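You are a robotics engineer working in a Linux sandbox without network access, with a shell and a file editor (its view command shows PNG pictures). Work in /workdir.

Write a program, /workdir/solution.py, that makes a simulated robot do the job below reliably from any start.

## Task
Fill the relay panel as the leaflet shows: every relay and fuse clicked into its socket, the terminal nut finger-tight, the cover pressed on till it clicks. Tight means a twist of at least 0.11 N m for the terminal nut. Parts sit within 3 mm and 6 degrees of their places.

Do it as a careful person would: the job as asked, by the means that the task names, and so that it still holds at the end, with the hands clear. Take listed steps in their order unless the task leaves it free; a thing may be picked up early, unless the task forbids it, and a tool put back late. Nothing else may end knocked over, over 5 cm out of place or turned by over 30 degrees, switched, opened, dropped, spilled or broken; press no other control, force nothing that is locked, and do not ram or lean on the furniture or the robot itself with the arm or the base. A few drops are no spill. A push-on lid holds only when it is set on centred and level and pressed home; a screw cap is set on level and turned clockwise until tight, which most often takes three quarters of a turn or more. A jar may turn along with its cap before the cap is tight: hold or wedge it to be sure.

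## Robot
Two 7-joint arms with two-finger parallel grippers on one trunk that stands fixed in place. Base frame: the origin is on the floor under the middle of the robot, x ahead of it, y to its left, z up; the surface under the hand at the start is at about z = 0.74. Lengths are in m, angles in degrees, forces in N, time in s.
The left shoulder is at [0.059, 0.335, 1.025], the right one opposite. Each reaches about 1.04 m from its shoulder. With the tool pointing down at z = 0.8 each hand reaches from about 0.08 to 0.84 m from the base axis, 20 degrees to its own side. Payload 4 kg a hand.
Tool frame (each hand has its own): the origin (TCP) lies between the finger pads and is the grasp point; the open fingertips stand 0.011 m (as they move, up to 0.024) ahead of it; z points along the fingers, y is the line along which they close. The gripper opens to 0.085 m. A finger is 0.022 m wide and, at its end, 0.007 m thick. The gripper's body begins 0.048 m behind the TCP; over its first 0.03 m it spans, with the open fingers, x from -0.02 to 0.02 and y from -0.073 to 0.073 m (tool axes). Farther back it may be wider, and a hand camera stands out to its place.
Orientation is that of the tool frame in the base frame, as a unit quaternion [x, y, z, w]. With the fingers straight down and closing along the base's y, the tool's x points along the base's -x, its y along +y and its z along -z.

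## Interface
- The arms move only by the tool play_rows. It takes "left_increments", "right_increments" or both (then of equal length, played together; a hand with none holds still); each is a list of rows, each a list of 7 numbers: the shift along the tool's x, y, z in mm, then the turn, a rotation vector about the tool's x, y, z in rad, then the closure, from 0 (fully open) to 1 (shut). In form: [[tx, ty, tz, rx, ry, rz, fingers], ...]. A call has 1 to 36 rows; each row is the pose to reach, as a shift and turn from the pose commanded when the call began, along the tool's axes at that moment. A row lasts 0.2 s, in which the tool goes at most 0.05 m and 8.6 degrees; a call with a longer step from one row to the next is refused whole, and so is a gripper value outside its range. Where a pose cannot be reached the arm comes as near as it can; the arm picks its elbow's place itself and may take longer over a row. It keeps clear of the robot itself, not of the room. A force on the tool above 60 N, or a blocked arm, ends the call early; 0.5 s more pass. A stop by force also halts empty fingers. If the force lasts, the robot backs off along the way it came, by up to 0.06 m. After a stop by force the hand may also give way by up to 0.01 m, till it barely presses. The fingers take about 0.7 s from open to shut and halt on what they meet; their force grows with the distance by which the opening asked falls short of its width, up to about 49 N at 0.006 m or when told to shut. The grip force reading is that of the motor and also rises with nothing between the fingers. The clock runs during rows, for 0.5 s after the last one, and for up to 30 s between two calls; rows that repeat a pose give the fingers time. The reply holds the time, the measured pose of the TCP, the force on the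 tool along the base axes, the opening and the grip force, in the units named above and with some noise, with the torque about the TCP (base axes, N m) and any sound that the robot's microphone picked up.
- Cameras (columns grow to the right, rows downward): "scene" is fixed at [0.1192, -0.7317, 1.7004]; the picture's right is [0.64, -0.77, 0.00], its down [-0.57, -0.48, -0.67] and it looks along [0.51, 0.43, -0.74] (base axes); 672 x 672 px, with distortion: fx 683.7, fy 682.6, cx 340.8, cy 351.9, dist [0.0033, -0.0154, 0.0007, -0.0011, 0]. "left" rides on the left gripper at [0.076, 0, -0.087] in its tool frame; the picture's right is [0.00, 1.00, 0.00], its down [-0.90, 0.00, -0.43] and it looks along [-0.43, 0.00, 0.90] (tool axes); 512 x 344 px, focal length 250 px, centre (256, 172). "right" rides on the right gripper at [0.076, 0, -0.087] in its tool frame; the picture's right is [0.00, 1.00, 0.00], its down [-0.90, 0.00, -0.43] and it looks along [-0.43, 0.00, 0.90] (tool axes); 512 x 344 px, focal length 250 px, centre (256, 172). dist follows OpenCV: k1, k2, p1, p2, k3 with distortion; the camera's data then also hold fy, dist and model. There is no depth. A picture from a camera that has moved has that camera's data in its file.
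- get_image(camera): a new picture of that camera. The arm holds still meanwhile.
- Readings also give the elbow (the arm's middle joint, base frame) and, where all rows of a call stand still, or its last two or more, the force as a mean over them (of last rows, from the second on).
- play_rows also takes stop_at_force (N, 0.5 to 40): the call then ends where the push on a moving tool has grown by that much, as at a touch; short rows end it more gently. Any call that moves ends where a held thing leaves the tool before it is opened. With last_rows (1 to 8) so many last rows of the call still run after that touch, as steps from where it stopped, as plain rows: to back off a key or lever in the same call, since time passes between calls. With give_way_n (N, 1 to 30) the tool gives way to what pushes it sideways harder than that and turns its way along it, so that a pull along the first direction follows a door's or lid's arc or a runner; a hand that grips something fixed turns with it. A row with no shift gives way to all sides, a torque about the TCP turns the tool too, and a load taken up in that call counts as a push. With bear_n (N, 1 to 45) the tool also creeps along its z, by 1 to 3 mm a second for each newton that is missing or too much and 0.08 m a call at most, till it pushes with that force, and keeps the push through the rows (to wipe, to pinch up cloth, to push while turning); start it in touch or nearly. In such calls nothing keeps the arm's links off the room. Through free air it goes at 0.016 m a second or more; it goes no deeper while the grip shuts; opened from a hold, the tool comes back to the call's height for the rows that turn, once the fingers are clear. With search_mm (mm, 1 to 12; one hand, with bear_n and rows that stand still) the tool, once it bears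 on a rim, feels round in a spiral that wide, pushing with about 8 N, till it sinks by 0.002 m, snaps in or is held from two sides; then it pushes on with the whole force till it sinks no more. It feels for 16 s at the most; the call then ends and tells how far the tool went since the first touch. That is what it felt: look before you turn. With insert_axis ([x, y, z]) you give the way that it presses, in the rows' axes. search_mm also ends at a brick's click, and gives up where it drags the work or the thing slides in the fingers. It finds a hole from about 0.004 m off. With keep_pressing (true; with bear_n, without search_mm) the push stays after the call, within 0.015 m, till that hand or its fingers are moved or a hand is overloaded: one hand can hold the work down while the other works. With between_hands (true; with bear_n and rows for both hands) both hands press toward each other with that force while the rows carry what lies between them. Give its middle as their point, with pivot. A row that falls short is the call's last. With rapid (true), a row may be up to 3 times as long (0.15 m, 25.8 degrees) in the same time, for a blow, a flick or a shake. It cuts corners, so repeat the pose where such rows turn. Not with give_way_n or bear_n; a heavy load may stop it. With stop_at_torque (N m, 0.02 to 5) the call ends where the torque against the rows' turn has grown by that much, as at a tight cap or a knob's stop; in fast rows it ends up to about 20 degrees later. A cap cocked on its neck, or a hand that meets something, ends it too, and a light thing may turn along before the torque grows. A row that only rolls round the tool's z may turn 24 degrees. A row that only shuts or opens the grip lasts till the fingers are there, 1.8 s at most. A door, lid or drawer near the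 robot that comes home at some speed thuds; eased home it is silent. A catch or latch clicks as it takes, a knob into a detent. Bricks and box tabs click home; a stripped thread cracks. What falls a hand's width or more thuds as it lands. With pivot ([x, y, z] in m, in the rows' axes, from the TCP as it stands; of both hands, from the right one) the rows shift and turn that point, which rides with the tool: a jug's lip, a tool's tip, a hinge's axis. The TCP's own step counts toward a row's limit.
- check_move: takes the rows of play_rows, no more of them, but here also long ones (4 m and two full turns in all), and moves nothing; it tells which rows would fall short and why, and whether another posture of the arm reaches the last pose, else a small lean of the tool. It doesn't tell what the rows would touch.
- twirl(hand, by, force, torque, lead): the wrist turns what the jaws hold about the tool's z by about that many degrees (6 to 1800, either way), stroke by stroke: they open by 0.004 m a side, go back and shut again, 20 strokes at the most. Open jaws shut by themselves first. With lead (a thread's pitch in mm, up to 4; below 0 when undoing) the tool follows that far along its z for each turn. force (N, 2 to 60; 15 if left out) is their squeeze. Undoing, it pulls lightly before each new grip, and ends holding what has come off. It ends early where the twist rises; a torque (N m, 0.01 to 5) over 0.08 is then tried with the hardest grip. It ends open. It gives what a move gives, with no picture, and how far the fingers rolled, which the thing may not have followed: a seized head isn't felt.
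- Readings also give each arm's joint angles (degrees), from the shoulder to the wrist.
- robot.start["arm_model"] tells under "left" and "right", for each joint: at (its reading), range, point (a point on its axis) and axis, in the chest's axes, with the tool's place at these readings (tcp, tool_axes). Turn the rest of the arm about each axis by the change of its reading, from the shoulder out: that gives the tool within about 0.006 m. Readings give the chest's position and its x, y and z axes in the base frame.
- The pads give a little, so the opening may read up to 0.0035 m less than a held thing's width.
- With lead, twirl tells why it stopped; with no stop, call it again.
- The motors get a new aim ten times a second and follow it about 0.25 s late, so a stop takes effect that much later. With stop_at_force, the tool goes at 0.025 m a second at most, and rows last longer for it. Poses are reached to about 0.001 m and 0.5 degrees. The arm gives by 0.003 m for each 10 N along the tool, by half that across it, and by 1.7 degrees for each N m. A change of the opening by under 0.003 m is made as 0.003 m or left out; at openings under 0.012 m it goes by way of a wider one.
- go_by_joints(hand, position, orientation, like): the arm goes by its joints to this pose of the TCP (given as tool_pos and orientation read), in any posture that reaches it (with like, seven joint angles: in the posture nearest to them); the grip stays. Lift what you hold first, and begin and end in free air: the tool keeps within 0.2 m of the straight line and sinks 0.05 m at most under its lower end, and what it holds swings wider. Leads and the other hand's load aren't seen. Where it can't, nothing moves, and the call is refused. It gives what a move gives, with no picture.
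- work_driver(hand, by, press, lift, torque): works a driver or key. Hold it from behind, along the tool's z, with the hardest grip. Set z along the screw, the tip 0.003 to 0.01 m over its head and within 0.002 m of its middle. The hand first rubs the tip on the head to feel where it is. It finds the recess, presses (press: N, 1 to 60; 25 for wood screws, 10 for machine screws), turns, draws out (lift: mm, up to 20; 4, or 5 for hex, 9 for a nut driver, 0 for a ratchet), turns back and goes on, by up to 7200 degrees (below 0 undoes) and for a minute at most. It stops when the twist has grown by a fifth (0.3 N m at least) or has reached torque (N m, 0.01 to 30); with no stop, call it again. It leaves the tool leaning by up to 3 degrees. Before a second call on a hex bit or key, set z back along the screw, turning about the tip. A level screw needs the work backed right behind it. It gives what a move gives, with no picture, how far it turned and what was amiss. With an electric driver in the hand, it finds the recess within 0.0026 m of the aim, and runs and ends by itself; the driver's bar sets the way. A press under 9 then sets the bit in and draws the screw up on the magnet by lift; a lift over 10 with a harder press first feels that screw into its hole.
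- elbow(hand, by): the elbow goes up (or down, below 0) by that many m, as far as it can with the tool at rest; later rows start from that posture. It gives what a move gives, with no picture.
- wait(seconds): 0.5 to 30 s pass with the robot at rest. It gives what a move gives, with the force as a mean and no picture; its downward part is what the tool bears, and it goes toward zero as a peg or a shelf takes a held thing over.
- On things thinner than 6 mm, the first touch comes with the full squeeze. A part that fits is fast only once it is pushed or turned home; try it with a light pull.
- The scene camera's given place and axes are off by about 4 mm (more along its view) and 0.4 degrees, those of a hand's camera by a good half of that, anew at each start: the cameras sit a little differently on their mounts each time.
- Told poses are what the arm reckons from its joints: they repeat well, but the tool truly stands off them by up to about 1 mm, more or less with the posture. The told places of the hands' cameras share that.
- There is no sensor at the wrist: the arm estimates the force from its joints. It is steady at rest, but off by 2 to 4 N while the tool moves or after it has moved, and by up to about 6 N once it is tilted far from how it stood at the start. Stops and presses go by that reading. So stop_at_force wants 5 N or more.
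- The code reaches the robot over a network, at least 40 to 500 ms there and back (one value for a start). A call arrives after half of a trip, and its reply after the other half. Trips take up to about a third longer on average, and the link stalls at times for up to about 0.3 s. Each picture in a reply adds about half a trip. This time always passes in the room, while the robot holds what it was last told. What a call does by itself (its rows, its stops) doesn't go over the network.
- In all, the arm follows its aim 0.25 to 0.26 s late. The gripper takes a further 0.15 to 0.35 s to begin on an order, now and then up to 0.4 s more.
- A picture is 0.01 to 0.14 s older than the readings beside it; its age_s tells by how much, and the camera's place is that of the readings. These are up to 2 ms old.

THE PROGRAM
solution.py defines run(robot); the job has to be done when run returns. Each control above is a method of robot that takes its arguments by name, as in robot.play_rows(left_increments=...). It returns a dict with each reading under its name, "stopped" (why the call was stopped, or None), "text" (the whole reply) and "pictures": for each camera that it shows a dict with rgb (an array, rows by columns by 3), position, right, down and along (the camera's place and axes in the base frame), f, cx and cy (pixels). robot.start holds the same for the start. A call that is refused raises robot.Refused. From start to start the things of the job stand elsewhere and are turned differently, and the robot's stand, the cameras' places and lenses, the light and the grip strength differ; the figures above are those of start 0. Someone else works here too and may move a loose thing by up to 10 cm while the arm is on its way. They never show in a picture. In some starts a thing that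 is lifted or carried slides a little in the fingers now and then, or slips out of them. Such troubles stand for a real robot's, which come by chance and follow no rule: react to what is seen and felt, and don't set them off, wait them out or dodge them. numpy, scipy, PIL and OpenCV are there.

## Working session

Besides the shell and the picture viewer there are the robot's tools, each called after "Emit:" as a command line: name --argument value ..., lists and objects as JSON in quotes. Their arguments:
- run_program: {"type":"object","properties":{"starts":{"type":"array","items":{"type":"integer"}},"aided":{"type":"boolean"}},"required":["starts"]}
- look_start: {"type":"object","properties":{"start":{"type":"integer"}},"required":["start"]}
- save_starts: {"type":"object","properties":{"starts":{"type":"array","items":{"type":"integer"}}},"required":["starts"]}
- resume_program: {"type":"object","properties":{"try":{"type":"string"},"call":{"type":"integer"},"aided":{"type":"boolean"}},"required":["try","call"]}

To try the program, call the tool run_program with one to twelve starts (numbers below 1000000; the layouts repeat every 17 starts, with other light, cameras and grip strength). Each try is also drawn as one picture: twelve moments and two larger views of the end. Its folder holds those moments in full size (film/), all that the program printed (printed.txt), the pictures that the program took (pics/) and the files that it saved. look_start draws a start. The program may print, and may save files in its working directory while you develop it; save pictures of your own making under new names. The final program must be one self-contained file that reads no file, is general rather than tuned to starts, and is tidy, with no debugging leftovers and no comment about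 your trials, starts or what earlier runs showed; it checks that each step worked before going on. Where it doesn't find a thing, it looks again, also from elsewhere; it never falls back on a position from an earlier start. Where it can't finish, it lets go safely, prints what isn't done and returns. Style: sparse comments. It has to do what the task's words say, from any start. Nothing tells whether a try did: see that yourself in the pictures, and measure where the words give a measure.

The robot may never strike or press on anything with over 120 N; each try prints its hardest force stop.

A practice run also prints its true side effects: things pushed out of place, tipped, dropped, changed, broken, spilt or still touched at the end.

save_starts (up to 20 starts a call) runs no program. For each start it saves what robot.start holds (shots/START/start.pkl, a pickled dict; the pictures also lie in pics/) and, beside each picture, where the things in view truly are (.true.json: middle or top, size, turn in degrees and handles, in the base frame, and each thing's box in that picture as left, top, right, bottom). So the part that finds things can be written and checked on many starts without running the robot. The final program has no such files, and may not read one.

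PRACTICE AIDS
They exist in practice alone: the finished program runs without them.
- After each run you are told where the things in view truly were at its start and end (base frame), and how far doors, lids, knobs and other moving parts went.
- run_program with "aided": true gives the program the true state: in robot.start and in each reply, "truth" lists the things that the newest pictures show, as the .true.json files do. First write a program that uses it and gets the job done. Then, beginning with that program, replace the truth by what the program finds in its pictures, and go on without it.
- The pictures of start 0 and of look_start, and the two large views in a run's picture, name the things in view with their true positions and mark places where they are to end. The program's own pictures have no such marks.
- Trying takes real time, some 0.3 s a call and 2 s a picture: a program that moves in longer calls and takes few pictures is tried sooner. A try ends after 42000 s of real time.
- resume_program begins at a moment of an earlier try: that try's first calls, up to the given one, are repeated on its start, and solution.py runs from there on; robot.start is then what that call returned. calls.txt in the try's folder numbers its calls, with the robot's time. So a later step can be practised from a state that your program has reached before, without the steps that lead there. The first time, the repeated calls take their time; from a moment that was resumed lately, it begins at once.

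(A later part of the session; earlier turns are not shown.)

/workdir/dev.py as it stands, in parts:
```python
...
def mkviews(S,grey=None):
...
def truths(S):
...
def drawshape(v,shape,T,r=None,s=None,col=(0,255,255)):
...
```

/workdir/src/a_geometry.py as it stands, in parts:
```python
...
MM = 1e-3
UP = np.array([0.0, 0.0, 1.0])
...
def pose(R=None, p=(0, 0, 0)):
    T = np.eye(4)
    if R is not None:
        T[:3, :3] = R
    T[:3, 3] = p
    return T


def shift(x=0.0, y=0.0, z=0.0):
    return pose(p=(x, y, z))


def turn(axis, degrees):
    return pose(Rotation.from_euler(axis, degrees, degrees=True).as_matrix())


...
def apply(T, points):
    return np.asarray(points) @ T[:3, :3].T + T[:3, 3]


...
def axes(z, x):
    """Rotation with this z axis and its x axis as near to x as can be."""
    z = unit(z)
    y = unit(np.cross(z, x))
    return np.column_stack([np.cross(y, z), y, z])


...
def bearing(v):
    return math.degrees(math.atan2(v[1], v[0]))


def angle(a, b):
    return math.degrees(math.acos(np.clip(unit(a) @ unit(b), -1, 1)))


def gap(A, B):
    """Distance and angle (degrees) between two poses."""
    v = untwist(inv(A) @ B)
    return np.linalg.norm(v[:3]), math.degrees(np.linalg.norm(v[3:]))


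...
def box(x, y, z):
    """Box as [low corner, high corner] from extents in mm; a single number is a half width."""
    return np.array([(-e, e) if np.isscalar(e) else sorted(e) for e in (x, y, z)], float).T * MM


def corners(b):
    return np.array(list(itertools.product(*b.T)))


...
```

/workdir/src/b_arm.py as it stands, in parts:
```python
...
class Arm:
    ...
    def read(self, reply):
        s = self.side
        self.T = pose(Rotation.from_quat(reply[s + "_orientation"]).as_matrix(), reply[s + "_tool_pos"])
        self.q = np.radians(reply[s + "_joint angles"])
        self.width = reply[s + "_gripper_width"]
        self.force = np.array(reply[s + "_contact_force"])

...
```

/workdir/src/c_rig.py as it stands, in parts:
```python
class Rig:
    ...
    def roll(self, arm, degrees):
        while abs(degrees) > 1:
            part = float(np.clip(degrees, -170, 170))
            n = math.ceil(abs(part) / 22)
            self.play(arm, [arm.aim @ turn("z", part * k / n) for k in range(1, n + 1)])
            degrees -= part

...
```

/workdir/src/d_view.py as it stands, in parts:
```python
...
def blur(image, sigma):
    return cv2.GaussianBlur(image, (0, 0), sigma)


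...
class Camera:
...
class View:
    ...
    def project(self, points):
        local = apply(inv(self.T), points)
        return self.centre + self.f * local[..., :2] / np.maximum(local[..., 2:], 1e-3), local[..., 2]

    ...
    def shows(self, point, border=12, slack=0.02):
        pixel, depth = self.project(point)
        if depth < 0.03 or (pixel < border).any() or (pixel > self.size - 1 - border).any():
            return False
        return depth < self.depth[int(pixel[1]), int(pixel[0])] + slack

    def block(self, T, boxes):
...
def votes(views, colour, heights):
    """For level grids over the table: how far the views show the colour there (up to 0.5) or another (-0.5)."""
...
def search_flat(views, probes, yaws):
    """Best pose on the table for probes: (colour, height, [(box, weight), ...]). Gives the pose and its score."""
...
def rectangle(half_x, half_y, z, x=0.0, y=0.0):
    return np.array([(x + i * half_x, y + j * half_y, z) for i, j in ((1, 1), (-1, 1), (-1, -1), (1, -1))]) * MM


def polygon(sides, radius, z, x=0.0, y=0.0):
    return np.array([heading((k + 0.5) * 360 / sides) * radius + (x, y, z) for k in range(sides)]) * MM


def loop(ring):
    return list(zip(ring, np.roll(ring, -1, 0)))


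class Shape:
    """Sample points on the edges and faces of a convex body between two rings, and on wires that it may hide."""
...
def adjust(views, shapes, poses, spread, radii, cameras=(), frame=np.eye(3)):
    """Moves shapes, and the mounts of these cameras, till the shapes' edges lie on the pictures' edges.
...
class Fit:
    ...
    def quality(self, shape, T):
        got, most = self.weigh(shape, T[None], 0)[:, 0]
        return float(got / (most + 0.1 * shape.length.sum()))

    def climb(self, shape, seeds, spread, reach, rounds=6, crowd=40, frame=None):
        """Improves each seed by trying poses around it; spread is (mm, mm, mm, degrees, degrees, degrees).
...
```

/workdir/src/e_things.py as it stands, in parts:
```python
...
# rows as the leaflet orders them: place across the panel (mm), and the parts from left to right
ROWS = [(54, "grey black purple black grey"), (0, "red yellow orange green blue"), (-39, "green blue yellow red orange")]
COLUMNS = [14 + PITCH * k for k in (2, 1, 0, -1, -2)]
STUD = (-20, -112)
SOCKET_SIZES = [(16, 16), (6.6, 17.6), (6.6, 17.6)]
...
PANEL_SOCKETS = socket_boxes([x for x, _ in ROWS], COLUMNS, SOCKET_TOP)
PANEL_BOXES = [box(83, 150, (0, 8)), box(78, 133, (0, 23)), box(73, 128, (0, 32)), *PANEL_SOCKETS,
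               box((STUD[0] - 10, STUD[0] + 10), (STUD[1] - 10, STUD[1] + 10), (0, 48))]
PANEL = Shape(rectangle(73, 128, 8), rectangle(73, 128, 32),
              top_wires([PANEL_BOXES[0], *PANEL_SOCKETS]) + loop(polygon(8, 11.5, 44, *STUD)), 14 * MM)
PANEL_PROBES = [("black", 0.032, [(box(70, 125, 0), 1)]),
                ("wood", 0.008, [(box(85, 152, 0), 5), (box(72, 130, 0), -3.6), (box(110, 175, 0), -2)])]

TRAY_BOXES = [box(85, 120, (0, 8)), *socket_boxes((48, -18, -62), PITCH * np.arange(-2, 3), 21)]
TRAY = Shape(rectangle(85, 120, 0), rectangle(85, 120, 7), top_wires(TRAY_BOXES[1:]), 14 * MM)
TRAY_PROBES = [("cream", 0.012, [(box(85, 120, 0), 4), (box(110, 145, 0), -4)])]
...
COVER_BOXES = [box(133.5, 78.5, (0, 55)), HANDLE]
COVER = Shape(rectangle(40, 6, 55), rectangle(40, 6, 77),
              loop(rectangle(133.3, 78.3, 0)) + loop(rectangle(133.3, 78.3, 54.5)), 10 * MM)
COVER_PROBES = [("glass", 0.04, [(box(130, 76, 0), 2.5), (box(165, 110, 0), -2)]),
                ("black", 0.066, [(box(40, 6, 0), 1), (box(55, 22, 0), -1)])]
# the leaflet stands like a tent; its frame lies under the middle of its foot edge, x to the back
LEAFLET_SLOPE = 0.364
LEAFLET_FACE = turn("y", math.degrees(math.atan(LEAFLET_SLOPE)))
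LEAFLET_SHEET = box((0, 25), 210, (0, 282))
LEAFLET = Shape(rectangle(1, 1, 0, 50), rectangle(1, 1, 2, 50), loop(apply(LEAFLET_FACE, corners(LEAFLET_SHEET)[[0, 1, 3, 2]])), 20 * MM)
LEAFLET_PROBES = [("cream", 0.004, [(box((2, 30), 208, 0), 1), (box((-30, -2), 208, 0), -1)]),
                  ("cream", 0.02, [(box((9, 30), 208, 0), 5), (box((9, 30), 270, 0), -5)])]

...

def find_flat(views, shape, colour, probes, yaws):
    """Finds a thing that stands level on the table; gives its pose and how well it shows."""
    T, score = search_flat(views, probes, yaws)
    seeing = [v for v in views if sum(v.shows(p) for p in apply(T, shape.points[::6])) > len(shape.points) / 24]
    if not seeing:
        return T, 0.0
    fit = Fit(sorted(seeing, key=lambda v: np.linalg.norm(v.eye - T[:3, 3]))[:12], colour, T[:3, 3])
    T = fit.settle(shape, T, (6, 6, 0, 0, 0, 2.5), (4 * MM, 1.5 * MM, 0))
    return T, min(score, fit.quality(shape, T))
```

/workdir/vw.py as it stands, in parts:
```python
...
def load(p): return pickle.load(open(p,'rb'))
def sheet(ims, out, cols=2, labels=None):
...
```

View /workdir/v/a.png

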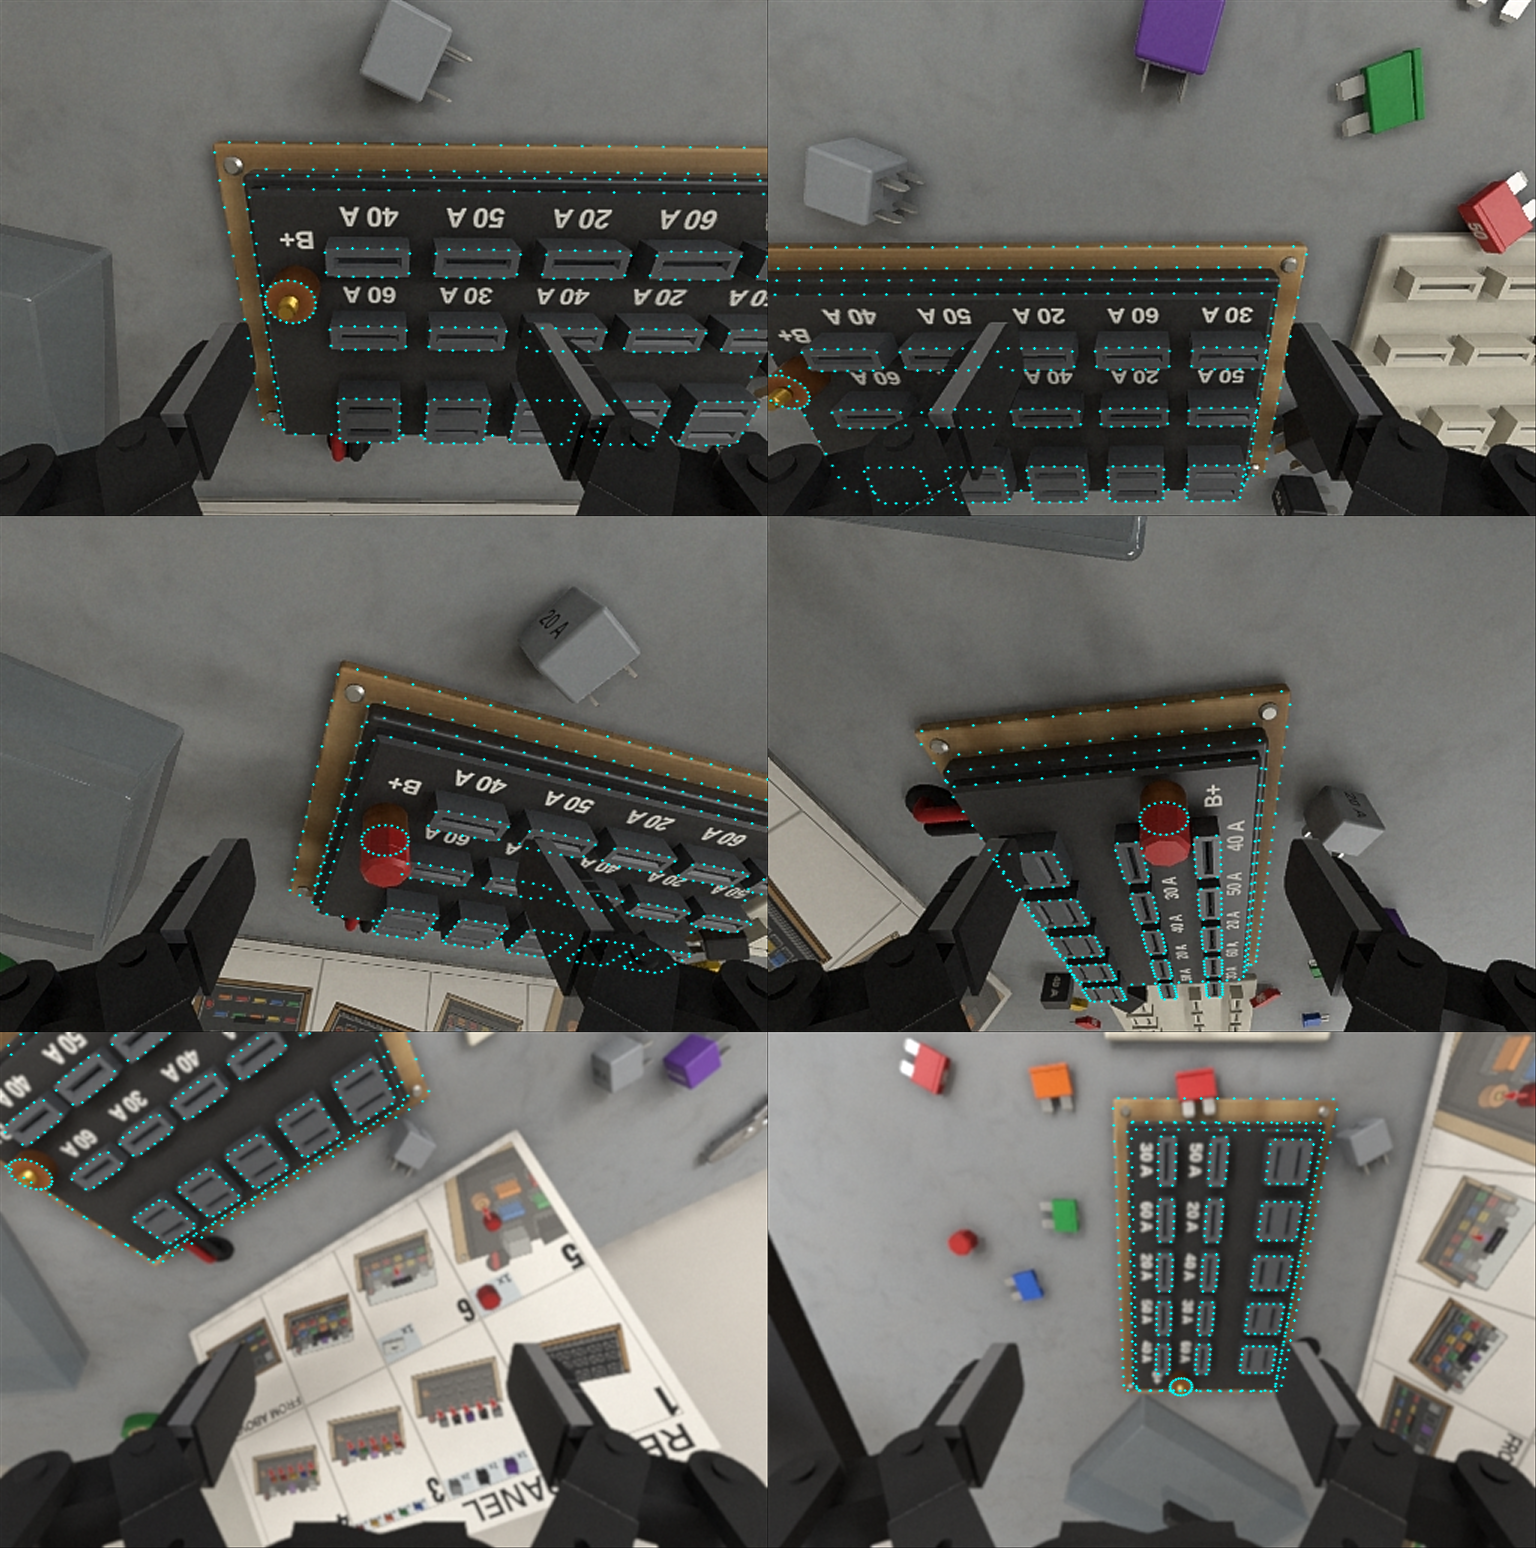

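```bash
cd /workdir
python - <<'E'
s=open('src/e_things.py').read()
s=s.replace('[(54, "grey black purple black grey"), (0, "red yellow orange green blue"), (-39, "green','[(46, "grey black purple black grey"), (-8, "red yellow orange green blue"), (-47, "green')
s=s.replace("STUD = (-20, -112)","STUD = (-28, -112)")
s=s.replace("[box(83, 150, (0, 8)), box(78, 133, (0, 23)), box(73, 128, (0, 32)),","[box(90, 150, (0, 8)), box(78.5, 133.5, (0, 22)), box(74.5, 129.5, (0, 28)),")
s=s.replace("Shape(rectangle(73, 128, 8), rectangle(73, 128, 32),","Shape(rectangle(78.3, 133.3, 8), rectangle(78.3, 133.3, 21),")
s=s.replace('''[("black", 0.032, [(box(70, 125, 0), 1)]),
                ("wood", 0.008, [(box(85, 152, 0), 5), (box(72, 130, 0), -3.6), (box(110, 175, 0), -2)])]''','''[("black", 0.028, [(box(78, 133, 0), 1)]),
                ("wood", 0.008, [(box(90, 150, 0), 6), (box(80, 135, 0), -4), (box(110, 170, 0), -2)])]''')
s=s.replace("(48, -18, -62)","(48, -18, -62)")
a=s.index("def find_flat")
s=s[:a]+'''def find_flat(views, shape, colour, probes, yaws):
    """Finds a thing that stands level on the table; gives its pose and how well it shows."""
    T, score = search_flat(views, probes, yaws)
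    seeing = [v for v in views if sum(v.shows(p) for p in apply(T, shape.points[::6])) > len(shape.points) / 30]
    if not seeing:
        return T, 0.0
    T, = adjust(seeing, [shape], [T], (8, 8, 0, 0, 0, 3), (7, 7, 6, 5, 4, 3, 2, 2, 1.5, 1.5))
    return T, min(score, Fit(seeing, colour, T[:3, 3]).quality(shape, T))
'''
s=s.replace('''LEAFLET_PROBES = [("cream", 0.004, [(box((2, 30), 208, 0), 1), (box((-30, -2), 208, 0), -1)]),
                  ("cream", 0.02, [(box((9, 30), 208, 0), 5), (box((9, 30), 270, 0), -5)])]''','''LEAFLET_PROBES = [("cream", 0.003, [(box((0, 12), 208, 0), 1), (box((-15, -1), 208, 0), -1),
                                    (box((0, 40), (215, 260), 0), -0.5), (box((0, 40), (-260, -215), 0), -0.5)])]''')
open('src/e_things.py','w').write(s)
E
cat > t2.py <<'E'
from dev import *
o=[];res={};L=[]
for s in range(17):
    S=load(f'data/survey{s}.pkl'); V=mkviews(S); t=time.time(); r={}
    line=f'{s:2d}'
    P0,sp=search_flat(V,PANEL_PROBES,range(-30,31,2)); T0,st=search_flat(V,TRAY_PROBES,range(-30,31,2))
    cams=[V[0].camera,V[-1].camera]
    P,T=adjust(V,[PANEL,TRAY],[P0,T0],(5,5,0,0,0,2),(6,6,5,5,4,4,3,3,2,2,2,1.5,1.5,1.5),cams)
    r.update(panel=P,tray=T,cams={'right':cams[0].__dict__,'left':cams[1].__dict__})
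    line+=f' p {P[0,3]*1e3:.1f} {P[1,3]*1e3:.1f} {bearing(P[:3,0]):.1f} s{sp:.2f} q{Fit(V,None,P[:3,3]).quality(PANEL,P):.2f} d{gap(P0,P)[0]*1e3:.0f}'
    for n,a in dict(cover=(COVER,'black',COVER_PROBES,range(0,180,4)),leaflet=(LEAFLET,None,LEAFLET_PROBES,range(-44,45,2))).items():
        T0,sc=search_flat(V,a[2],a[3]); T,q=find_flat(V,*a); r[n]=T
        line+=f' | {n[0]} {T[0,3]*1e3:.1f} {T[1,3]*1e3:.1f} {bearing(T[:3,0]):.1f} s{sc:.2f} q{q:.2f} d{gap(T0,T)[0]*1e3:.0f}'
    print(line,round(time.time()-t,1),[(t['centre'][:2],t['yaw']) for t in truths(S) if 'cover' in t['name'] or 'leaf' in t['name']]); res[s]=r
    if s in(3,5):
        for i in (2,3,13): o.append(drawshape(V[i],LEAFLET,r['leaflet']))
    Y,Z=np.meshgrid(np.arange(.22,-.22,-.0012),np.arange(.29,-.01,-.0012)); X=apply(r['leaflet']@LEAFLET_FACE,np.dstack([Y*0,Y,Z]))
    acc=np.zeros((*Y.shape,3)); best=np.full(Y.shape,9.)
    for v in V:
        U,d=v.project(X); U=U.astype(np.float32); ok=(d<cv2.remap(v.depth,U[...,0],U[...,1],0))&(d>.03)
        e=v.eye-X; c=np.linalg.norm(e,axis=2)**2/np.maximum(1e-3,-e@(r['leaflet']@LEAFLET_FACE)[:3,0]); ok&=c<best; best[ok]=c[ok]; acc[ok]=cv2.remap(v.rgb,U[...,0],U[...,1],1)[ok]
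    L.append(np.uint8(np.clip(acc*140,0,255)))
pickle.dump(res,open('data/fix.pkl','wb'))
sheet(o,'v/a.png',3); sheet(L,'v/b.png',4,range(17))
E
python t2.py
```

```text
 0 p 620.8 -210.9 0.0 s0.77 q0.44 d1 | c 630.1 -576.1 75.7 s0.91 q0.12 d1 | l 800.6 -218.7 -0.1 s1.08 q0.40 d4 4.6 []
 1 p 619.9 40.3 0.1 s0.68 q0.46 d3 | c 666.1 -292.3 91.9 s1.31 q0.10 d2 | l 807.1 21.8 -0.0 s1.16 q0.36 d2 4.5 []
 2 p 619.6 -109.5 -0.0 s0.80 q0.46 d1 | c 684.0 -429.8 78.2 s1.10 q0.07 d1 | l 811.5 -80.1 -0.2 s0.97 q0.40 d1 4.2 []
 3 p 620.5 -161.4 0.1 s0.68 q0.43 d1 | c 656.7 -567.8 164.3 s0.91 q0.10 d4 | l 794.0 -193.9 2.0 s0.95 q0.39 d5 4.1 []
 4 p 620.0 -209.0 0.1 s0.70 q0.46 d1 | c 551.6 -559.1 76.9 s1.30 q0.13 d9 | l 795.5 -241.1 3.9 s1.00 q0.49 d3 4.2 []
 5 p 620.0 -8.9 -0.1 s0.72 q0.51 d1 | c 712.9 -406.1 136.9 s1.22 q0.12 d0 | l 527.0 219.6 0.9 s0.98 q0.06 d1 4.1 [([0.714, -0.407], -43.0), ([0.896, -0.012], -93.0)]
 6 p 619.0 -110.1 -0.1 s0.74 q0.44 d2 | c 577.2 -396.5 19.8 s1.26 q0.08 d1 | l 525.9 115.4 0.7 s0.97 q0.10 d1 4.2 []
 7 p 619.6 -109.7 -0.2 s0.70 q0.39 d1 | c 516.7 -444.4 29.8 s1.21 q-0.00 d4 | l 798.4 -102.5 -0.5 s0.94 q0.40 d1 4.3 [([0.517, -0.445], 30.0)]
 8 p 619.4 -9.7 -0.0 s0.69 q0.44 d1 | c 554.0 -302.9 35.9 s1.32 q0.11 d1 | l 526.5 217.3 0.9 s0.97 q0.04 d1 4.2 []
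 9 p 620.1 -60.0 0.1 s0.64 q0.42 d2 | c 578.9 -487.1 22.3 s1.15 q-0.01 d4 | l 580.8 245.6 6.3 s0.89 q-0.10 d1 4.3 [([0.58, -0.487], -158.0)]
10 p 620.2 -110.3 0.1 s0.71 q0.47 d2 | c 691.7 -546.3 -0.0 s1.06 q0.10 d5 | l 816.1 -111.7 -0.1 s1.01 q0.48 d1 4.2 []
11 p 619.2 -9.4 -0.1 s0.73 q0.49 d1 | c 559.2 -315.6 105.2 s1.34 q0.07 d1 | l 798.1 -70.4 -1.8 s1.13 q0.38 d1 4.4 []
12 p 620.0 -209.0 0.0 s0.67 q0.41 d1 | c 568.3 -543.5 136.7 s1.19 q0.04 d2 | l 789.6 -123.5 0.4 s1.02 q0.47 d4 4.2 [([0.567, -0.545], 137.0)]
13 p 669.9 -109.6 -0.1 s0.71 q0.47 d1 | c 649.4 -502.0 107.5 s1.25 q0.09 d7 | l 843.8 -72.5 5.4 s1.01 q0.44 d2 4.2 []
14 p 620.3 -160.2 -0.0 s0.70 q0.49 d0 | c 610.2 -458.7 141.8 s1.30 q0.16 d2 | l 527.2 66.0 0.9 s1.00 q0.09 d1 4.3 [([0.61, -0.459], -38.0)]
15 p 670.5 -8.7 0.0 s0.68 q0.45 d1 | c 552.4 -335.1 71.1 s1.37 q0.08 d2 | l 846.4 -35.2 -2.0 s1.03 q0.43 d2 4.2 []
16 p 668.3 -110.2 -0.2 s0.70 q0.44 d2 | c 835.1 -461.8 88.1 s1.00 q0.03 d11 | l 576.4 127.7 0.7 s0.96 q0.02 d1 4.4 []
```

View /workdir/v/b.png

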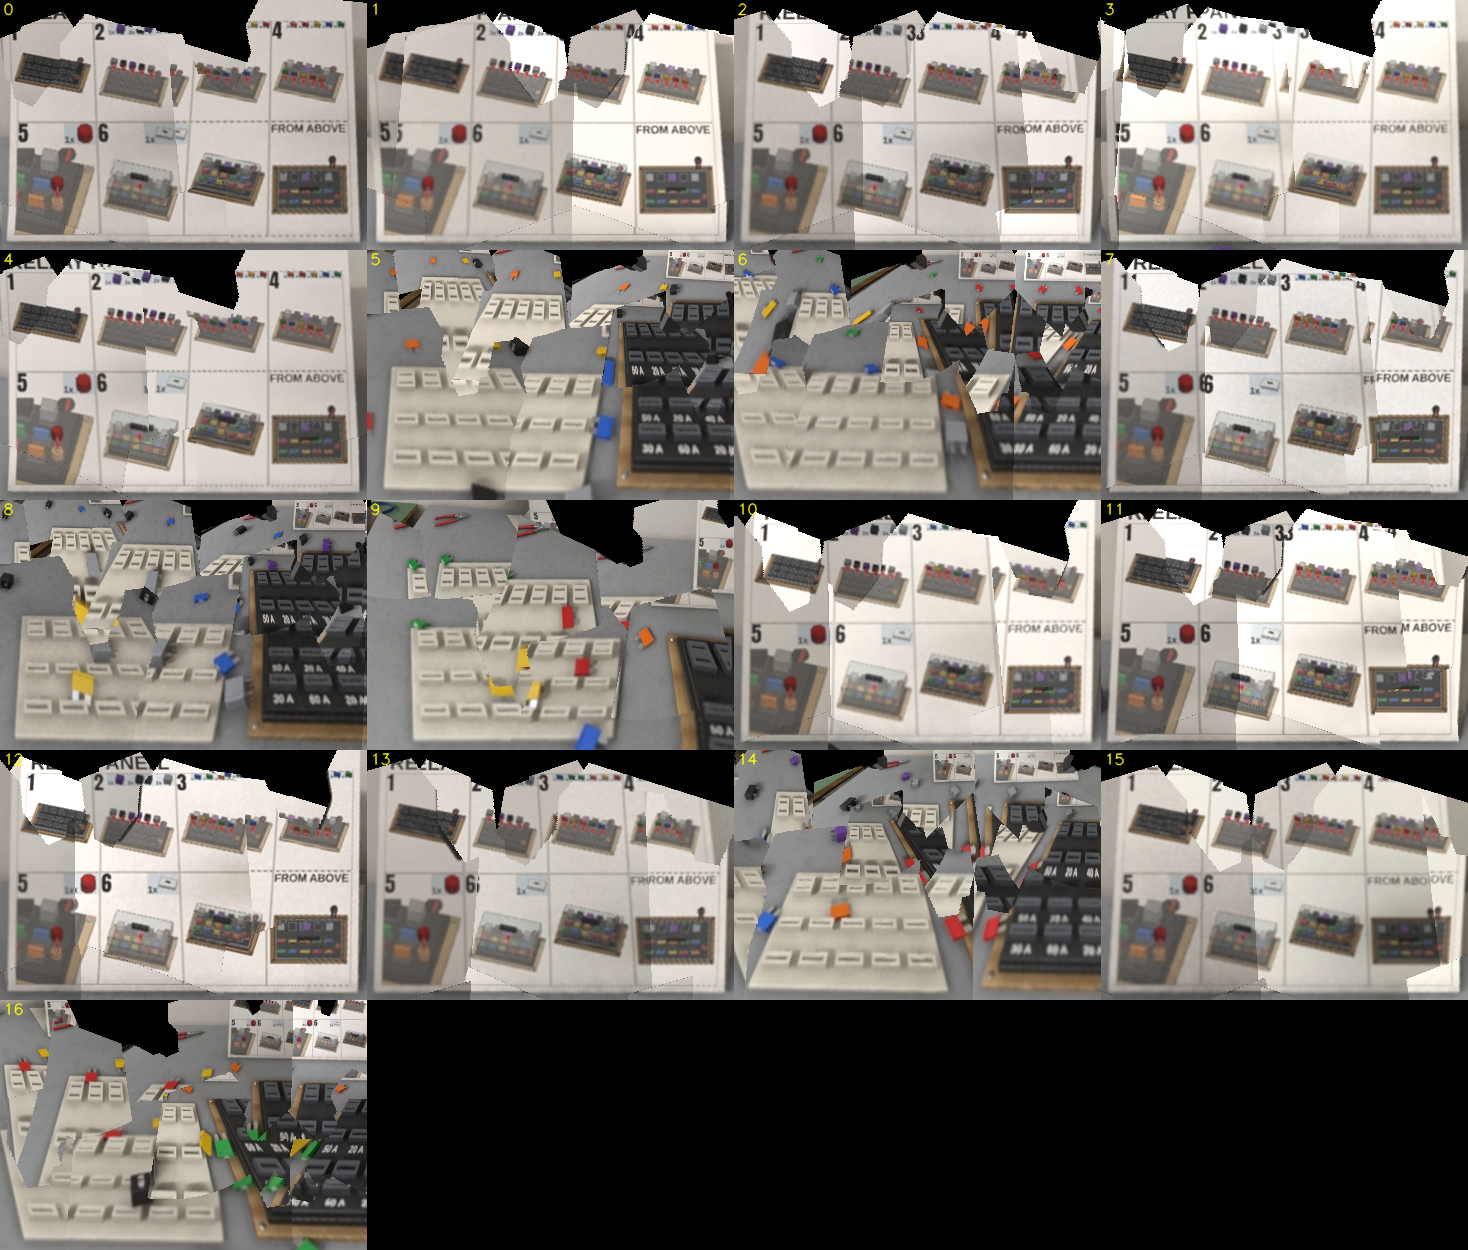

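```bash
cd /workdir && cat >> dev.py <<'E'
def fixed(s):
    r=load('/workdir/data/fix.pkl')[s]; S=load(f'/workdir/data/survey{s}.pkl')
    cams={k:Camera(**v) for k,v in r['cams'].items()}; V=mkviews(S,cams)
    for v in V: v.block(r['panel'],PANEL_BOXES); v.block(r['tray'],TRAY_BOXES)
    return S,V,r,cams
E
cat > t2.py <<'E'
from dev import *
res=load('data/fix.pkl');L=[]
for s in range(17):
    S,V,r,cams=fixed(s)
    T0,sc=search_flat(V,LEAFLET_PROBES,range(-44,45,2)); T,q=find_flat(V,LEAFLET,None,LEAFLET_PROBES,range(-44,45,2))
    fit=Fit(V,None,T[:3,3]); sl=np.arange(-8,9,1.); sco=fit.score(LEAFLET,np.array([T@turn('y',a) for a in sl]),MM); a=sl[sco.argmax()]
    T2,=adjust(V,[LEAFLET],[T@turn('y',a)],(8,8,0,0,3,3),(4,3,2,2,1.5))
    print(s,T[:2,3],round(bearing(T[:3,0]),1),round(sc,2),round(q,2),a,round(angle(T2[:3,2],UP),1),T2[:3,3],round(fit.quality(LEAFLET,T2),2)); res[s]['leaflet']=T
    if s not in (5,6,8,9,14,16): continue
    Y,Z=np.meshgrid(np.arange(.22,-.22,-.0009),np.arange(.29,-.01,-.0009)); X=apply(T2@LEAFLET_FACE,np.dstack([Y*0,Y,Z]))
    acc=np.zeros((*Y.shape,3)); best=np.full(Y.shape,9.)
    for v in V:
        U,d=v.project(X); U=U.astype(np.float32); ok=(d<cv2.remap(v.depth,U[...,0],U[...,1],0))&(d>.03)
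        e=v.eye-X; c=np.linalg.norm(e,axis=2)**2/np.maximum(1e-3,-e@(T2@LEAFLET_FACE)[:3,0]); ok&=c<best; best[ok]=c[ok]; acc[ok]=cv2.remap(v.rgb,U[...,0],U[...,1],1)[ok]
    L.append(np.uint8(np.clip(acc*140,0,255)))
pickle.dump(res,open('data/fix.pkl','wb'))
sheet(L,'v/b.png',3)
E
python t2.py
```

```text
0 [ 0.801 -0.219] -0.1 1.08 0.4 7.0 11.9 [ 0.798 -0.219  0.744] 0.11
1 [0.807 0.022] 0.0 1.16 0.35 8.0 9.4 [0.806 0.021 0.741] 0.16
2 [ 0.811 -0.08 ] -0.2 0.95 0.4 6.0 9.5 [ 0.809 -0.078  0.743] 0.18
3 [ 0.794 -0.194] 2.0 0.94 0.4 7.0 9.7 [ 0.792 -0.194  0.742] 0.1
4 [ 0.795 -0.241] 3.9 1.0 0.5 8.0 10.2 [ 0.794 -0.242  0.742] 0.11
5 [ 0.803 -0.005] -2.9 0.97 0.39 8.0 9.2 [ 0.802 -0.007  0.741] 0.17
6 [ 0.798 -0.086] -0.3 0.93 0.47 6.0 9.8 [ 0.796 -0.084  0.743] 0.19
7 [ 0.798 -0.103] -0.5 0.94 0.42 6.0 9.2 [ 0.796 -0.101  0.743] 0.14
8 [ 0.803 -0.001] 0.5 0.86 0.37 8.0 9.1 [ 0.803 -0.001  0.741] 0.13
9 [ 0.796 -0.087] 2.9 0.88 0.43 7.0 9.6 [ 0.794 -0.086  0.742] 0.17
10 [ 0.816 -0.112] -0.1 1.01 0.48 6.0 9.4 [ 0.814 -0.11   0.743] 0.18
11 [ 0.798 -0.07 ] -1.8 1.13 0.4 7.0 9.0 [ 0.797 -0.069  0.742] 0.18
12 [ 0.79  -0.124] 0.4 1.03 0.47 8.0 9.3 [ 0.789 -0.122  0.741] 0.14
13 [ 0.844 -0.072] 5.4 1.01 0.44 7.0 10.4 [ 0.841 -0.071  0.743] 0.15
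14 [ 0.796 -0.16 ] 2.9 0.95 0.54 7.0 10.0 [ 0.795 -0.16   0.743] 0.17
15 [ 0.846 -0.035] -2.0 1.03 0.44 8.0 8.6 [ 0.846 -0.035  0.74 ] 0.14
16 [ 0.84  -0.083] -0.5 0.86 0.41 8.0 9.1 [ 0.84  -0.082  0.741] 0.15
```

View /workdir/v/b.png

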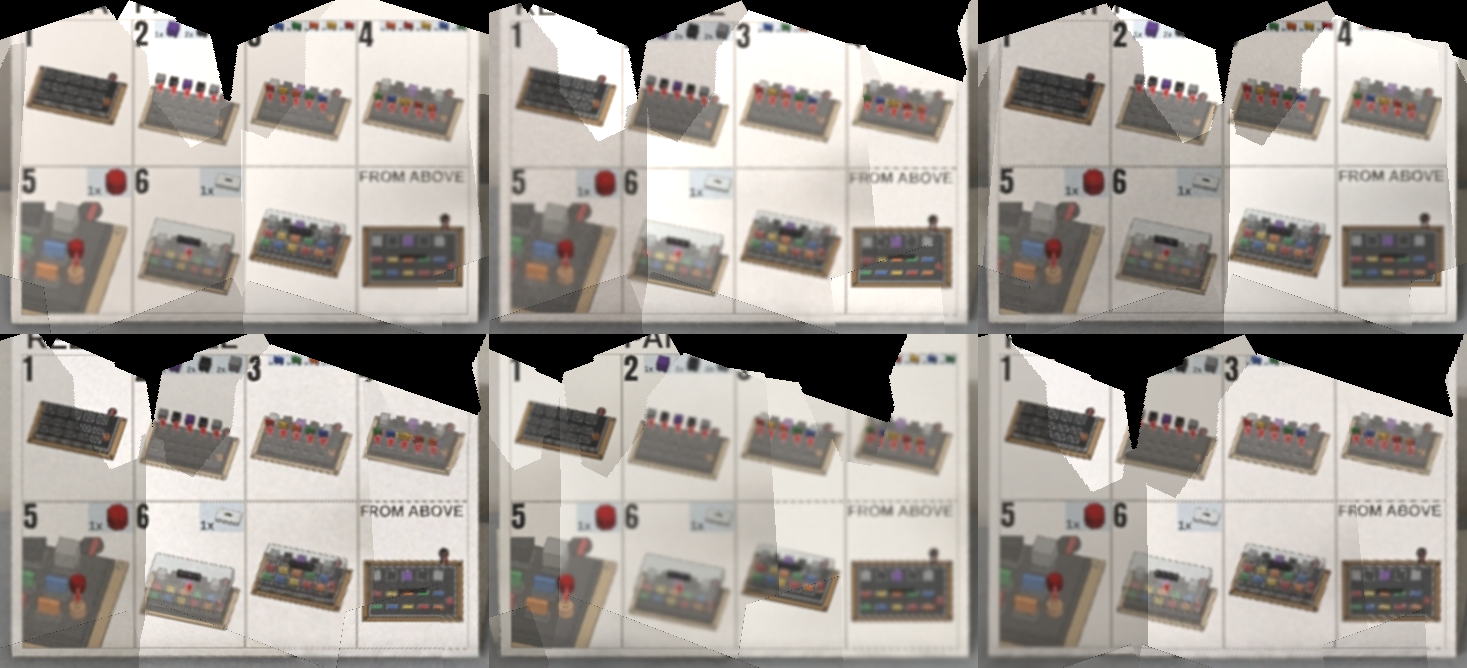

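```bash
cd /workdir && python - <<'E'
s=open('src/e_things.py').read()
s=s.replace('''LEAFLET_SLOPE = 0.364
LEAFLET_FACE = turn("y", math.degrees(math.atan(LEAFLET_SLOPE)))
LEAFLET_SHEET = box((0, 25), 210, (0, 282))
LEAFLET = Shape(rectangle(1, 1, 0, 50), rectangle(1, 1, 2, 50), loop(apply(LEAFLET_FACE, corners(LEAFLET_SHEET)[[0, 1, 3, 2]])), 20 * MM)
''','''LEAFLET_FACE = turn("y", 29.5)
LEAFLET_BOXES = [box((0, 110), 210, (0, 305))]
LEAFLET = Shape(rectangle(96, 210, 0, 96), rectangle(1, 210, 265, 151), step=20 * MM)
''')
s+='''

# ---------------------------------------------------------------- the loose parts

def blade_wires(places, half, length):
    ends = [np.array([(x - half, y, 0), (x - half, y, -length), (x + half, y, -length), (x + half, y, 0)]) * MM
            for x, y in places]
    return [wire for ring in ends for wire in loop(ring)[:3]]


class Kind:
    """A sort of part. Its body looks the same after each of the turns; the blades tell them apart."""

    def __init__(self, name, low, high, body, blades=None, wires=(), turns=(np.eye(3),)):
        self.name, self.body = name, body
        self.boxes = [body] if blades is None else [body, blades]
        self.bare, self.whole = Shape(low, high), Shape(low, high, wires, 4 * MM)
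        self.middle = self.bare.middle
        self.turns = [shift(*self.middle) @ pose(R) @ shift(*-self.middle) for R in turns]
        self.tips = np.vstack([low, high, *(corners(b) for b in self.boxes[1:])])
        self.height = body[1, 2]


CUBE_TURNS = [axes(z, np.roll(np.abs(z), k)) for z in np.r_[np.eye(3), -np.eye(3)] for k in (1, 2)]
RELAY = Kind("relay", rectangle(13.7, 13.7, 0.3), rectangle(13.7, 13.7, 25.7), box(14, 14, (0, 26)), box(11.2, 8.5, (-12, 0)),
             blade_wires(itertools.product((-8, 8), repeat=2), 3.1, 12), CUBE_TURNS)
FUSE = Kind("fuse", rectangle(14.3, 3.3, 0), rectangle(14.6, 4.4, 22), box(14.6, 4.45, (0, 22)), box(12.2, 0.5, (-11, 0)),
            blade_wires([(-8.2, 0), (8.2, 0)], 4, 11), [np.eye(3), np.diag([1, -1, -1])])
NUT = Kind("nut", polygon(8, 11.9, 0), polygon(8, 11.6, 18.5), box(11, 11, (0, 19)))
KINDS = {"grey": [RELAY], "black": [RELAY], "purple": [RELAY], "red": [FUSE, NUT],
         "orange": [FUSE], "yellow": [FUSE], "green": [FUSE], "blue": [FUSE]}
ANY_WAY = Rotation.from_quat(np.random.default_rng(0).standard_normal((700, 4))).as_matrix()
LYING = np.array([(turn("z", yaw) @ turn("x", 90))[:3, :3] for yaw in range(0, 360, 10)])


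@dataclass(eq=False)
class Part:
    kind: Kind
    colour: str
    T: np.ndarray
    quality: float = 0.0
    doubt: float = 0.0

    @property
    def at(self):
        return apply(self.T, self.kind.middle)


def sunk(points):
    """A prior against poses that put these points into the table."""
    return lambda poses: 40 * np.maximum(0, TABLE - MM - (poses[:, 2, :3] @ points.T + poses[:, 2, 3:]).min(1))


def tell_ends(fit, kind, T, spread):
    """Of the poses in which the body looks the same, the one that fits with the blades, and its lead over the next."""
    poses, scores = fit.climb(kind.whole, [T @ way for way in kind.turns], spread, 0.7 * MM, 3, 20)
    others = [s for P, s in zip(poses, scores) if angle(P[:3, 2], poses[0][:3, 2]) > 45]
    return poses[0], scores[0] - max(others, default=-1.0)


def fit_part(views, kind, colour, near, floor=0.0):
    """The pose of a part near a point; None if what is there fits worse than the floor."""
    fit = Fit(views, colour, near, sunk(kind.tips[:8]))
    turns = np.r_[ANY_WAY if kind is FUSE else ANY_WAY[:200], LYING, [turn("z", a)[:3, :3] for a in range(0, 180, 15)]]
    seeds = np.tile(np.eye(4), (len(turns), 1, 1))
    seeds[:, :3, :3], seeds[:, :3, 3] = turns, near - turns @ kind.middle
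    seeds[:, 2, 3] += fit.prior(seeds) / 40
    seeds = seeds[np.argsort(-fit.score(kind.bare, seeds, 3 * MM))[:10]]
    seeds, _ = fit.climb(kind.bare, seeds, (4, 4, 4, 11, 11, 11), 2 * MM, 5, 30)
    seeds, _ = fit.climb(kind.bare, seeds[:4], (1.5, 1.5, 1.5, 6, 6, 6), 0.7 * MM)
    if fit.quality(kind.bare, seeds[0]) < floor:
        return None
    fit.prior = sunk(kind.tips)
    T, lead = tell_ends(fit, kind, seeds[0], (0.6, 0.6, 0.6, 2, 2, 2))
    T = fit.climb(kind.whole, [T], (0.8, 0.8, 0.8, 3, 3, 3), 0, 6, 60)[0][0]
    return Part(kind, colour, T, fit.quality(kind.bare, T), lead)


def spots(views, colour):
    """Places where the views agree on this colour, the clearest first."""
    heights = np.array([5, 14, 25, 36, 48, 58]) * MM
    share, count = votes(views, colour, heights)
    share = np.array([blur(np.where(n > 1, s + 0.5, 0), 1.7) for s, n in zip(share, count)])
    best = share.max(0)
    peaks = np.argwhere((best == ndimage.maximum_filter(best, 7)) & (best > 0.35))
    return [(np.r_[FIELD_ORIGIN + FIELD_STEP * peak, TABLE + heights[share[:, peak[0], peak[1]].argmax()]], best[tuple(peak)])
            for peak in sorted(peaks, key=lambda peak: -best[tuple(peak)])]
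'''
open('src/e_things.py','w').write(s)
s=open('dev.py').read()
s=s.replace("v.block(r['tray'],TRAY_BOXES)","v.block(r['tray'],TRAY_BOXES); v.block(r['leaflet']@LEAFLET_FACE,LEAFLET_BOXES)")
s+='''
def tname(t): return ('red',NUT) if 'nut' in t['name'] else (t['name'].split()[0],RELAY if 'relay' in t['name'] else FUSE)
def tparts(S): return [t for t in truths(S) if not any(k in t['name'] for k in('cover','leaf','holder'))]
def tcentre(p): return apply(p.T,[0,0,{RELAY:.007,FUSE:.0055,NUT:.0095}[p.kind]])
'''
open('dev.py','w').write(s)
E
cat > t2.py <<'E'
from dev import *
for s in map(int,sys.argv[1:]):
    S,V,r,cams=fixed(s); TP=tparts(S); t0=time.time(); line=f'{s} n={len(TP)}'
    for c in KINDS:
        sp=spots(V,c); line+=f' | {c}'
        used=set()
        for t in TP:
            if tname(t)[0]!=c: continue
            d=[np.linalg.norm(p-t['centre']) for p,_ in sp]; k=int(np.argmin(d)) if d else -1
            if k<0 or d[k]>.02: line+=f' MISS{t["centre"]}'
            else: line+=f' {sp[k][1]:.2f}'; used.add(k)
        ex=[round(float(v),2) for k,(p,v) in enumerate(sp) if k not in used]
        if ex: line+=f' x{len(ex)}:{ex[0]}'
    print(line,round(time.time()-t0,1))
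E
python t2.py $(seq 0 16)
```

```text
0 n=16 | grey 0.95 0.95 x73:0.96 | black 0.96 0.96 x122:0.97 | purple 0.96 | red 0.95 0.90 0.91 x10:0.92 | orange 0.94 0.93 x2:0.43 | yellow 0.91 0.95 | green 0.91 0.91 x2:0.89 | blue 0.94 0.89 x9:0.86 1.7
1 n=16 | grey 0.90 0.80 x57:0.96 | black 0.91 0.86 x104:0.96 | purple 0.94 | red 0.92 0.77 0.90 x7:0.9 | orange 0.93 0.91 x1:0.46 | yellow 0.90 0.95 | green 0.85 0.56 x1:0.9 | blue 0.95 0.95 1.6
2 n=16 | grey 0.82 0.95 x59:0.95 | black MISS[0.507, 0.121, 0.757] 0.87 x89:0.97 | purple 0.96 | red 0.93 0.89 0.90 x8:0.89 | orange 0.95 0.95 x2:0.46 | yellow 0.94 0.93 x1:0.41 | green 0.91 0.83 x1:0.91 | blue 0.95 0.95 x4:0.88 1.7
3 n=16 | grey 0.91 0.93 x60:0.96 | black 0.88 0.90 x90:0.96 | purple 0.96 | red 0.70 0.89 0.90 x7:0.92 | orange 0.94 0.91 x1:0.47 | yellow 0.92 0.93 | green 0.83 0.88 x2:0.88 | blue 0.94 0.93 x5:0.86 1.6
4 n=16 | grey 0.95 0.90 x90:0.96 | black 0.94 0.95 x88:0.97 | purple 0.95 | red 0.95 0.94 0.91 x8:0.91 | orange 0.89 0.93 x2:0.45 | yellow 0.95 0.88 | green 0.93 0.90 x3:0.89 | blue 0.95 0.93 x11:0.88 1.8
5 n=16 | grey 0.95 0.79 x44:0.95 | black 0.87 0.96 x84:0.97 | purple 0.94 | red 0.88 0.93 0.90 x10:0.88 | orange 0.91 0.95 x2:0.42 | yellow 0.95 0.89 | green 0.85 0.89 x5:0.85 | blue 0.92 0.95 1.9
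6 n=16 | grey 0.91 0.94 x61:0.96 | black 0.95 0.86 x74:0.97 | purple 0.96 | red 0.94 0.95 0.91 x8:0.87 | orange 0.93 0.95 x2:0.48 | yellow 0.94 0.94 x1:0.39 | green 0.92 0.93 x1:0.9 | blue 0.90 0.91 x4:0.81 2.0
7 n=16 | grey 0.93 0.95 x84:0.94 | black 0.91 0.84 x59:0.97 | purple 0.96 | red 0.94 0.94 0.91 x9:0.89 | orange 0.94 0.93 x2:0.42 | yellow 0.94 0.92 | green 0.94 0.94 x5:0.81 | blue 0.94 0.93 x5:0.85 1.6
8 n=16 | grey 0.93 0.88 x44:0.96 | black 0.95 0.96 x97:0.96 | purple 0.96 | red 0.93 0.90 0.89 x9:0.89 | orange 0.89 0.92 x1:0.43 | yellow 0.92 0.89 | green 0.90 0.80 x2:0.88 | blue 0.93 0.94 1.3
9 n=16 | grey 0.93 0.94 x76:0.96 | black 0.92 0.91 x79:0.97 | purple 0.97 | red 0.93 0.93 0.92 x11:0.89 | orange 0.89 0.95 x2:0.48 | yellow 0.84 0.92 | green 0.90 0.88 x1:0.86 | blue 0.91 0.92 1.3
10 n=16 | grey 0.93 0.85 x61:0.96 | black 0.85 0.96 x91:0.97 | purple 0.95 | red 0.90 0.94 0.90 x9:0.9 | orange 0.91 0.89 x2:0.45 | yellow 0.95 0.92 | green 0.84 0.90 x1:0.91 | blue 0.94 0.91 x7:0.83 1.4
11 n=16 | grey 0.83 0.68 x68:0.97 | black 0.95 0.96 x86:0.97 | purple 0.96 | red 0.95 0.86 0.90 x10:0.91 | orange 0.93 0.92 x3:0.44 | yellow 0.95 0.94 | green 0.93 0.94 x2:0.88 | blue 0.92 0.95 1.7
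12 n=16 | grey 0.93 0.90 x78:0.96 | black 0.94 0.89 x102:0.96 | purple 0.96 | red 0.92 0.95 0.90 x7:0.91 | orange 0.93 0.96 x2:0.41 | yellow 0.91 0.92 | green 0.92 0.93 x5:0.89 | blue 0.92 0.94 x10:0.86 1.6
13 n=16 | grey 0.88 0.90 x69:0.96 | black 0.94 MISS[0.558, 0.109, 0.758] x112:0.97 | purple 0.96 x1:0.43 | red 0.95 0.95 0.90 x8:0.88 | orange 0.91 0.96 x2:0.51 | yellow 0.91 0.93 | green 0.94 0.93 x3:0.89 | blue 0.92 0.81 x4:0.61 1.6
14 n=16 | grey 0.95 0.94 x63:0.95 | black 0.88 0.95 x99:0.97 | purple 0.96 | red 0.92 0.88 0.89 x7:0.92 | orange 0.93 0.95 x1:0.48 | yellow 0.86 0.90 | green 0.91 0.93 x2:0.87 | blue 0.92 0.93 x8:0.87 1.8
15 n=16 | grey 0.84 0.87 x93:0.96 | black 0.94 0.95 x98:0.97 | purple 0.95 | red 0.92 0.95 0.90 x13:0.88 | orange 0.74 0.95 x2:0.46 | yellow 0.94 0.95 | green 0.90 0.59 x5:0.86 | blue 0.94 0.94 1.6
16 n=16 | grey 0.95 0.94 x73:0.96 | black 0.90 0.93 x104:0.97 | purple 0.95 | red 0.91 0.90 0.90 x9:0.88 | orange 0.90 0.95 x1:0.49 | yellow 0.95 0.94 | green 0.94 0.88 x3:0.63 | blue 0.95 0.92 x5:0.87 1.6
```

```bash
cd /workdir && python - <<'E'
s=open('src/e_things.py').read()
a=s.index("def spots")
s=s[:a]+'''def spots(views, colour):
    """Places where the views agree on a small patch of this colour, the clearest first."""
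    heights = np.array([5, 14, 25, 36, 48, 58]) * MM
    share, count = votes(views, colour, heights)
    share = np.where(count > 1, share + 0.5, 0)
    around = blur(share[1], 9) / (blur(np.float32(count[1] > 1), 9) + 0.01)
    share = np.array([blur(s, 1.7 if colour in HUES else 2.6) for s in share])
    best = share.max(0) - around
    peaks = np.argwhere((best == ndimage.maximum_filter(best, 7)) & (best > 0.28))
    return [(np.r_[FIELD_ORIGIN + FIELD_STEP * peak, TABLE + heights[share[:, peak[0], peak[1]].argmax()]], best[tuple(peak)])
            for peak in sorted(peaks, key=lambda peak: -best[tuple(peak)])]
'''
open('src/e_things.py','w').write(s)
s=open('dev.py').read()
s=s.replace("v.block(r['tray'],TRAY_BOXES);","v.block(r['tray'],TRAY_BOXES); v.block(r['cover'],COVER_BOXES);")
open('dev.py','w').write(s)
E
cat > t2.py <<'E'
from dev import *
o=[]
for s in map(int,sys.argv[1:]):
    S,V,r,cams=fixed(s); TP=tparts(S); t0=time.time(); line=f'{s}'
    for c in ('grey','black'):
        sp=spots(V,c); line+=f' | {c}'
        used=set()
        for t in TP:
            if tname(t)[0]!=c: continue
            d=[np.linalg.norm(p-t['centre']) for p,_ in sp]; k=int(np.argmin(d)) if d else -1
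            if k<0 or d[k]>.02: line+=f' MISS{t["centre"]}'
            else: line+=f' #{k} {sp[k][1]:.2f}'; used.add(k)
        ex=[round(float(v),2) for k,(p,v) in enumerate(sp) if k not in used]
        if ex: line+=f' x{len(ex)}:{ex[0]}'
        if s in (2,13,11):
            im=np.repeat(np.uint8((votes(V,c,[.014])[0][0]+.5)*255)[...,None],3,2)
            for p,_ in sp: cv2.circle(im,tuple(((p[:2]-FIELD_ORIGIN)/FIELD_STEP).astype(int)[::-1]),6,(255,0,0))
            o.append(im[::-1,::-1])
    print(line,round(time.time()-t0,1))
sheet(o,'v/a.png',2)
E
python t2.py $(seq 0 16)
```

```text
0 | grey #5 0.61 #6 0.60 x28:0.85 | black #17 0.53 #13 0.61 x49:0.94 0.5
1 | grey #9 0.53 #11 0.47 x27:0.8 | black #18 0.58 #26 0.54 x45:0.87 0.4
2 | grey #9 0.53 #7 0.60 x26:0.82 | black #22 0.52 #19 0.58 x37:0.93 0.6
3 | grey #8 0.57 #5 0.60 x28:0.85 | black #23 0.47 #22 0.49 x50:0.92 0.4
4 | grey #4 0.56 #5 0.55 x30:0.86 | black #18 0.55 #15 0.59 x42:0.92 0.4
5 | grey #7 0.61 #12 0.50 x26:0.83 | black #15 0.57 #14 0.59 x42:0.9 0.4
6 | grey #7 0.55 #6 0.56 x26:0.83 | black #14 0.59 #16 0.58 x34:0.93 0.4
7 | grey #5 0.57 #6 0.56 x28:0.82 | black #16 0.60 #19 0.53 x31:0.93 0.4
8 | grey #8 0.53 #9 0.52 x24:0.85 | black #14 0.59 #15 0.59 x53:0.89 0.3
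9 | grey #6 0.60 #5 0.61 x27:0.84 | black #15 0.61 #16 0.58 x38:0.92 0.4
10 | grey #7 0.56 #8 0.55 x25:0.87 | black #20 0.54 #14 0.60 x39:0.92 0.3
11 | grey #10 0.50 #12 0.44 x27:0.81 | black #16 0.61 #19 0.60 x51:0.92 0.5
12 | grey #5 0.59 #8 0.56 x31:0.85 | black #14 0.59 #16 0.56 x33:0.92 0.4
13 | grey #9 0.51 #7 0.58 x33:0.87 | black #13 0.62 #22 0.50 x33:0.94 0.5
14 | grey #10 0.56 #8 0.56 x26:0.84 | black #17 0.59 #15 0.61 x46:0.94 0.4
15 | grey #9 0.53 #8 0.54 x30:0.85 | black #12 0.60 #14 0.56 x41:0.93 0.3
16 | grey #6 0.62 #7 0.61 x26:0.84 | black #18 0.55 #16 0.61 x44:0.94 0.4
```

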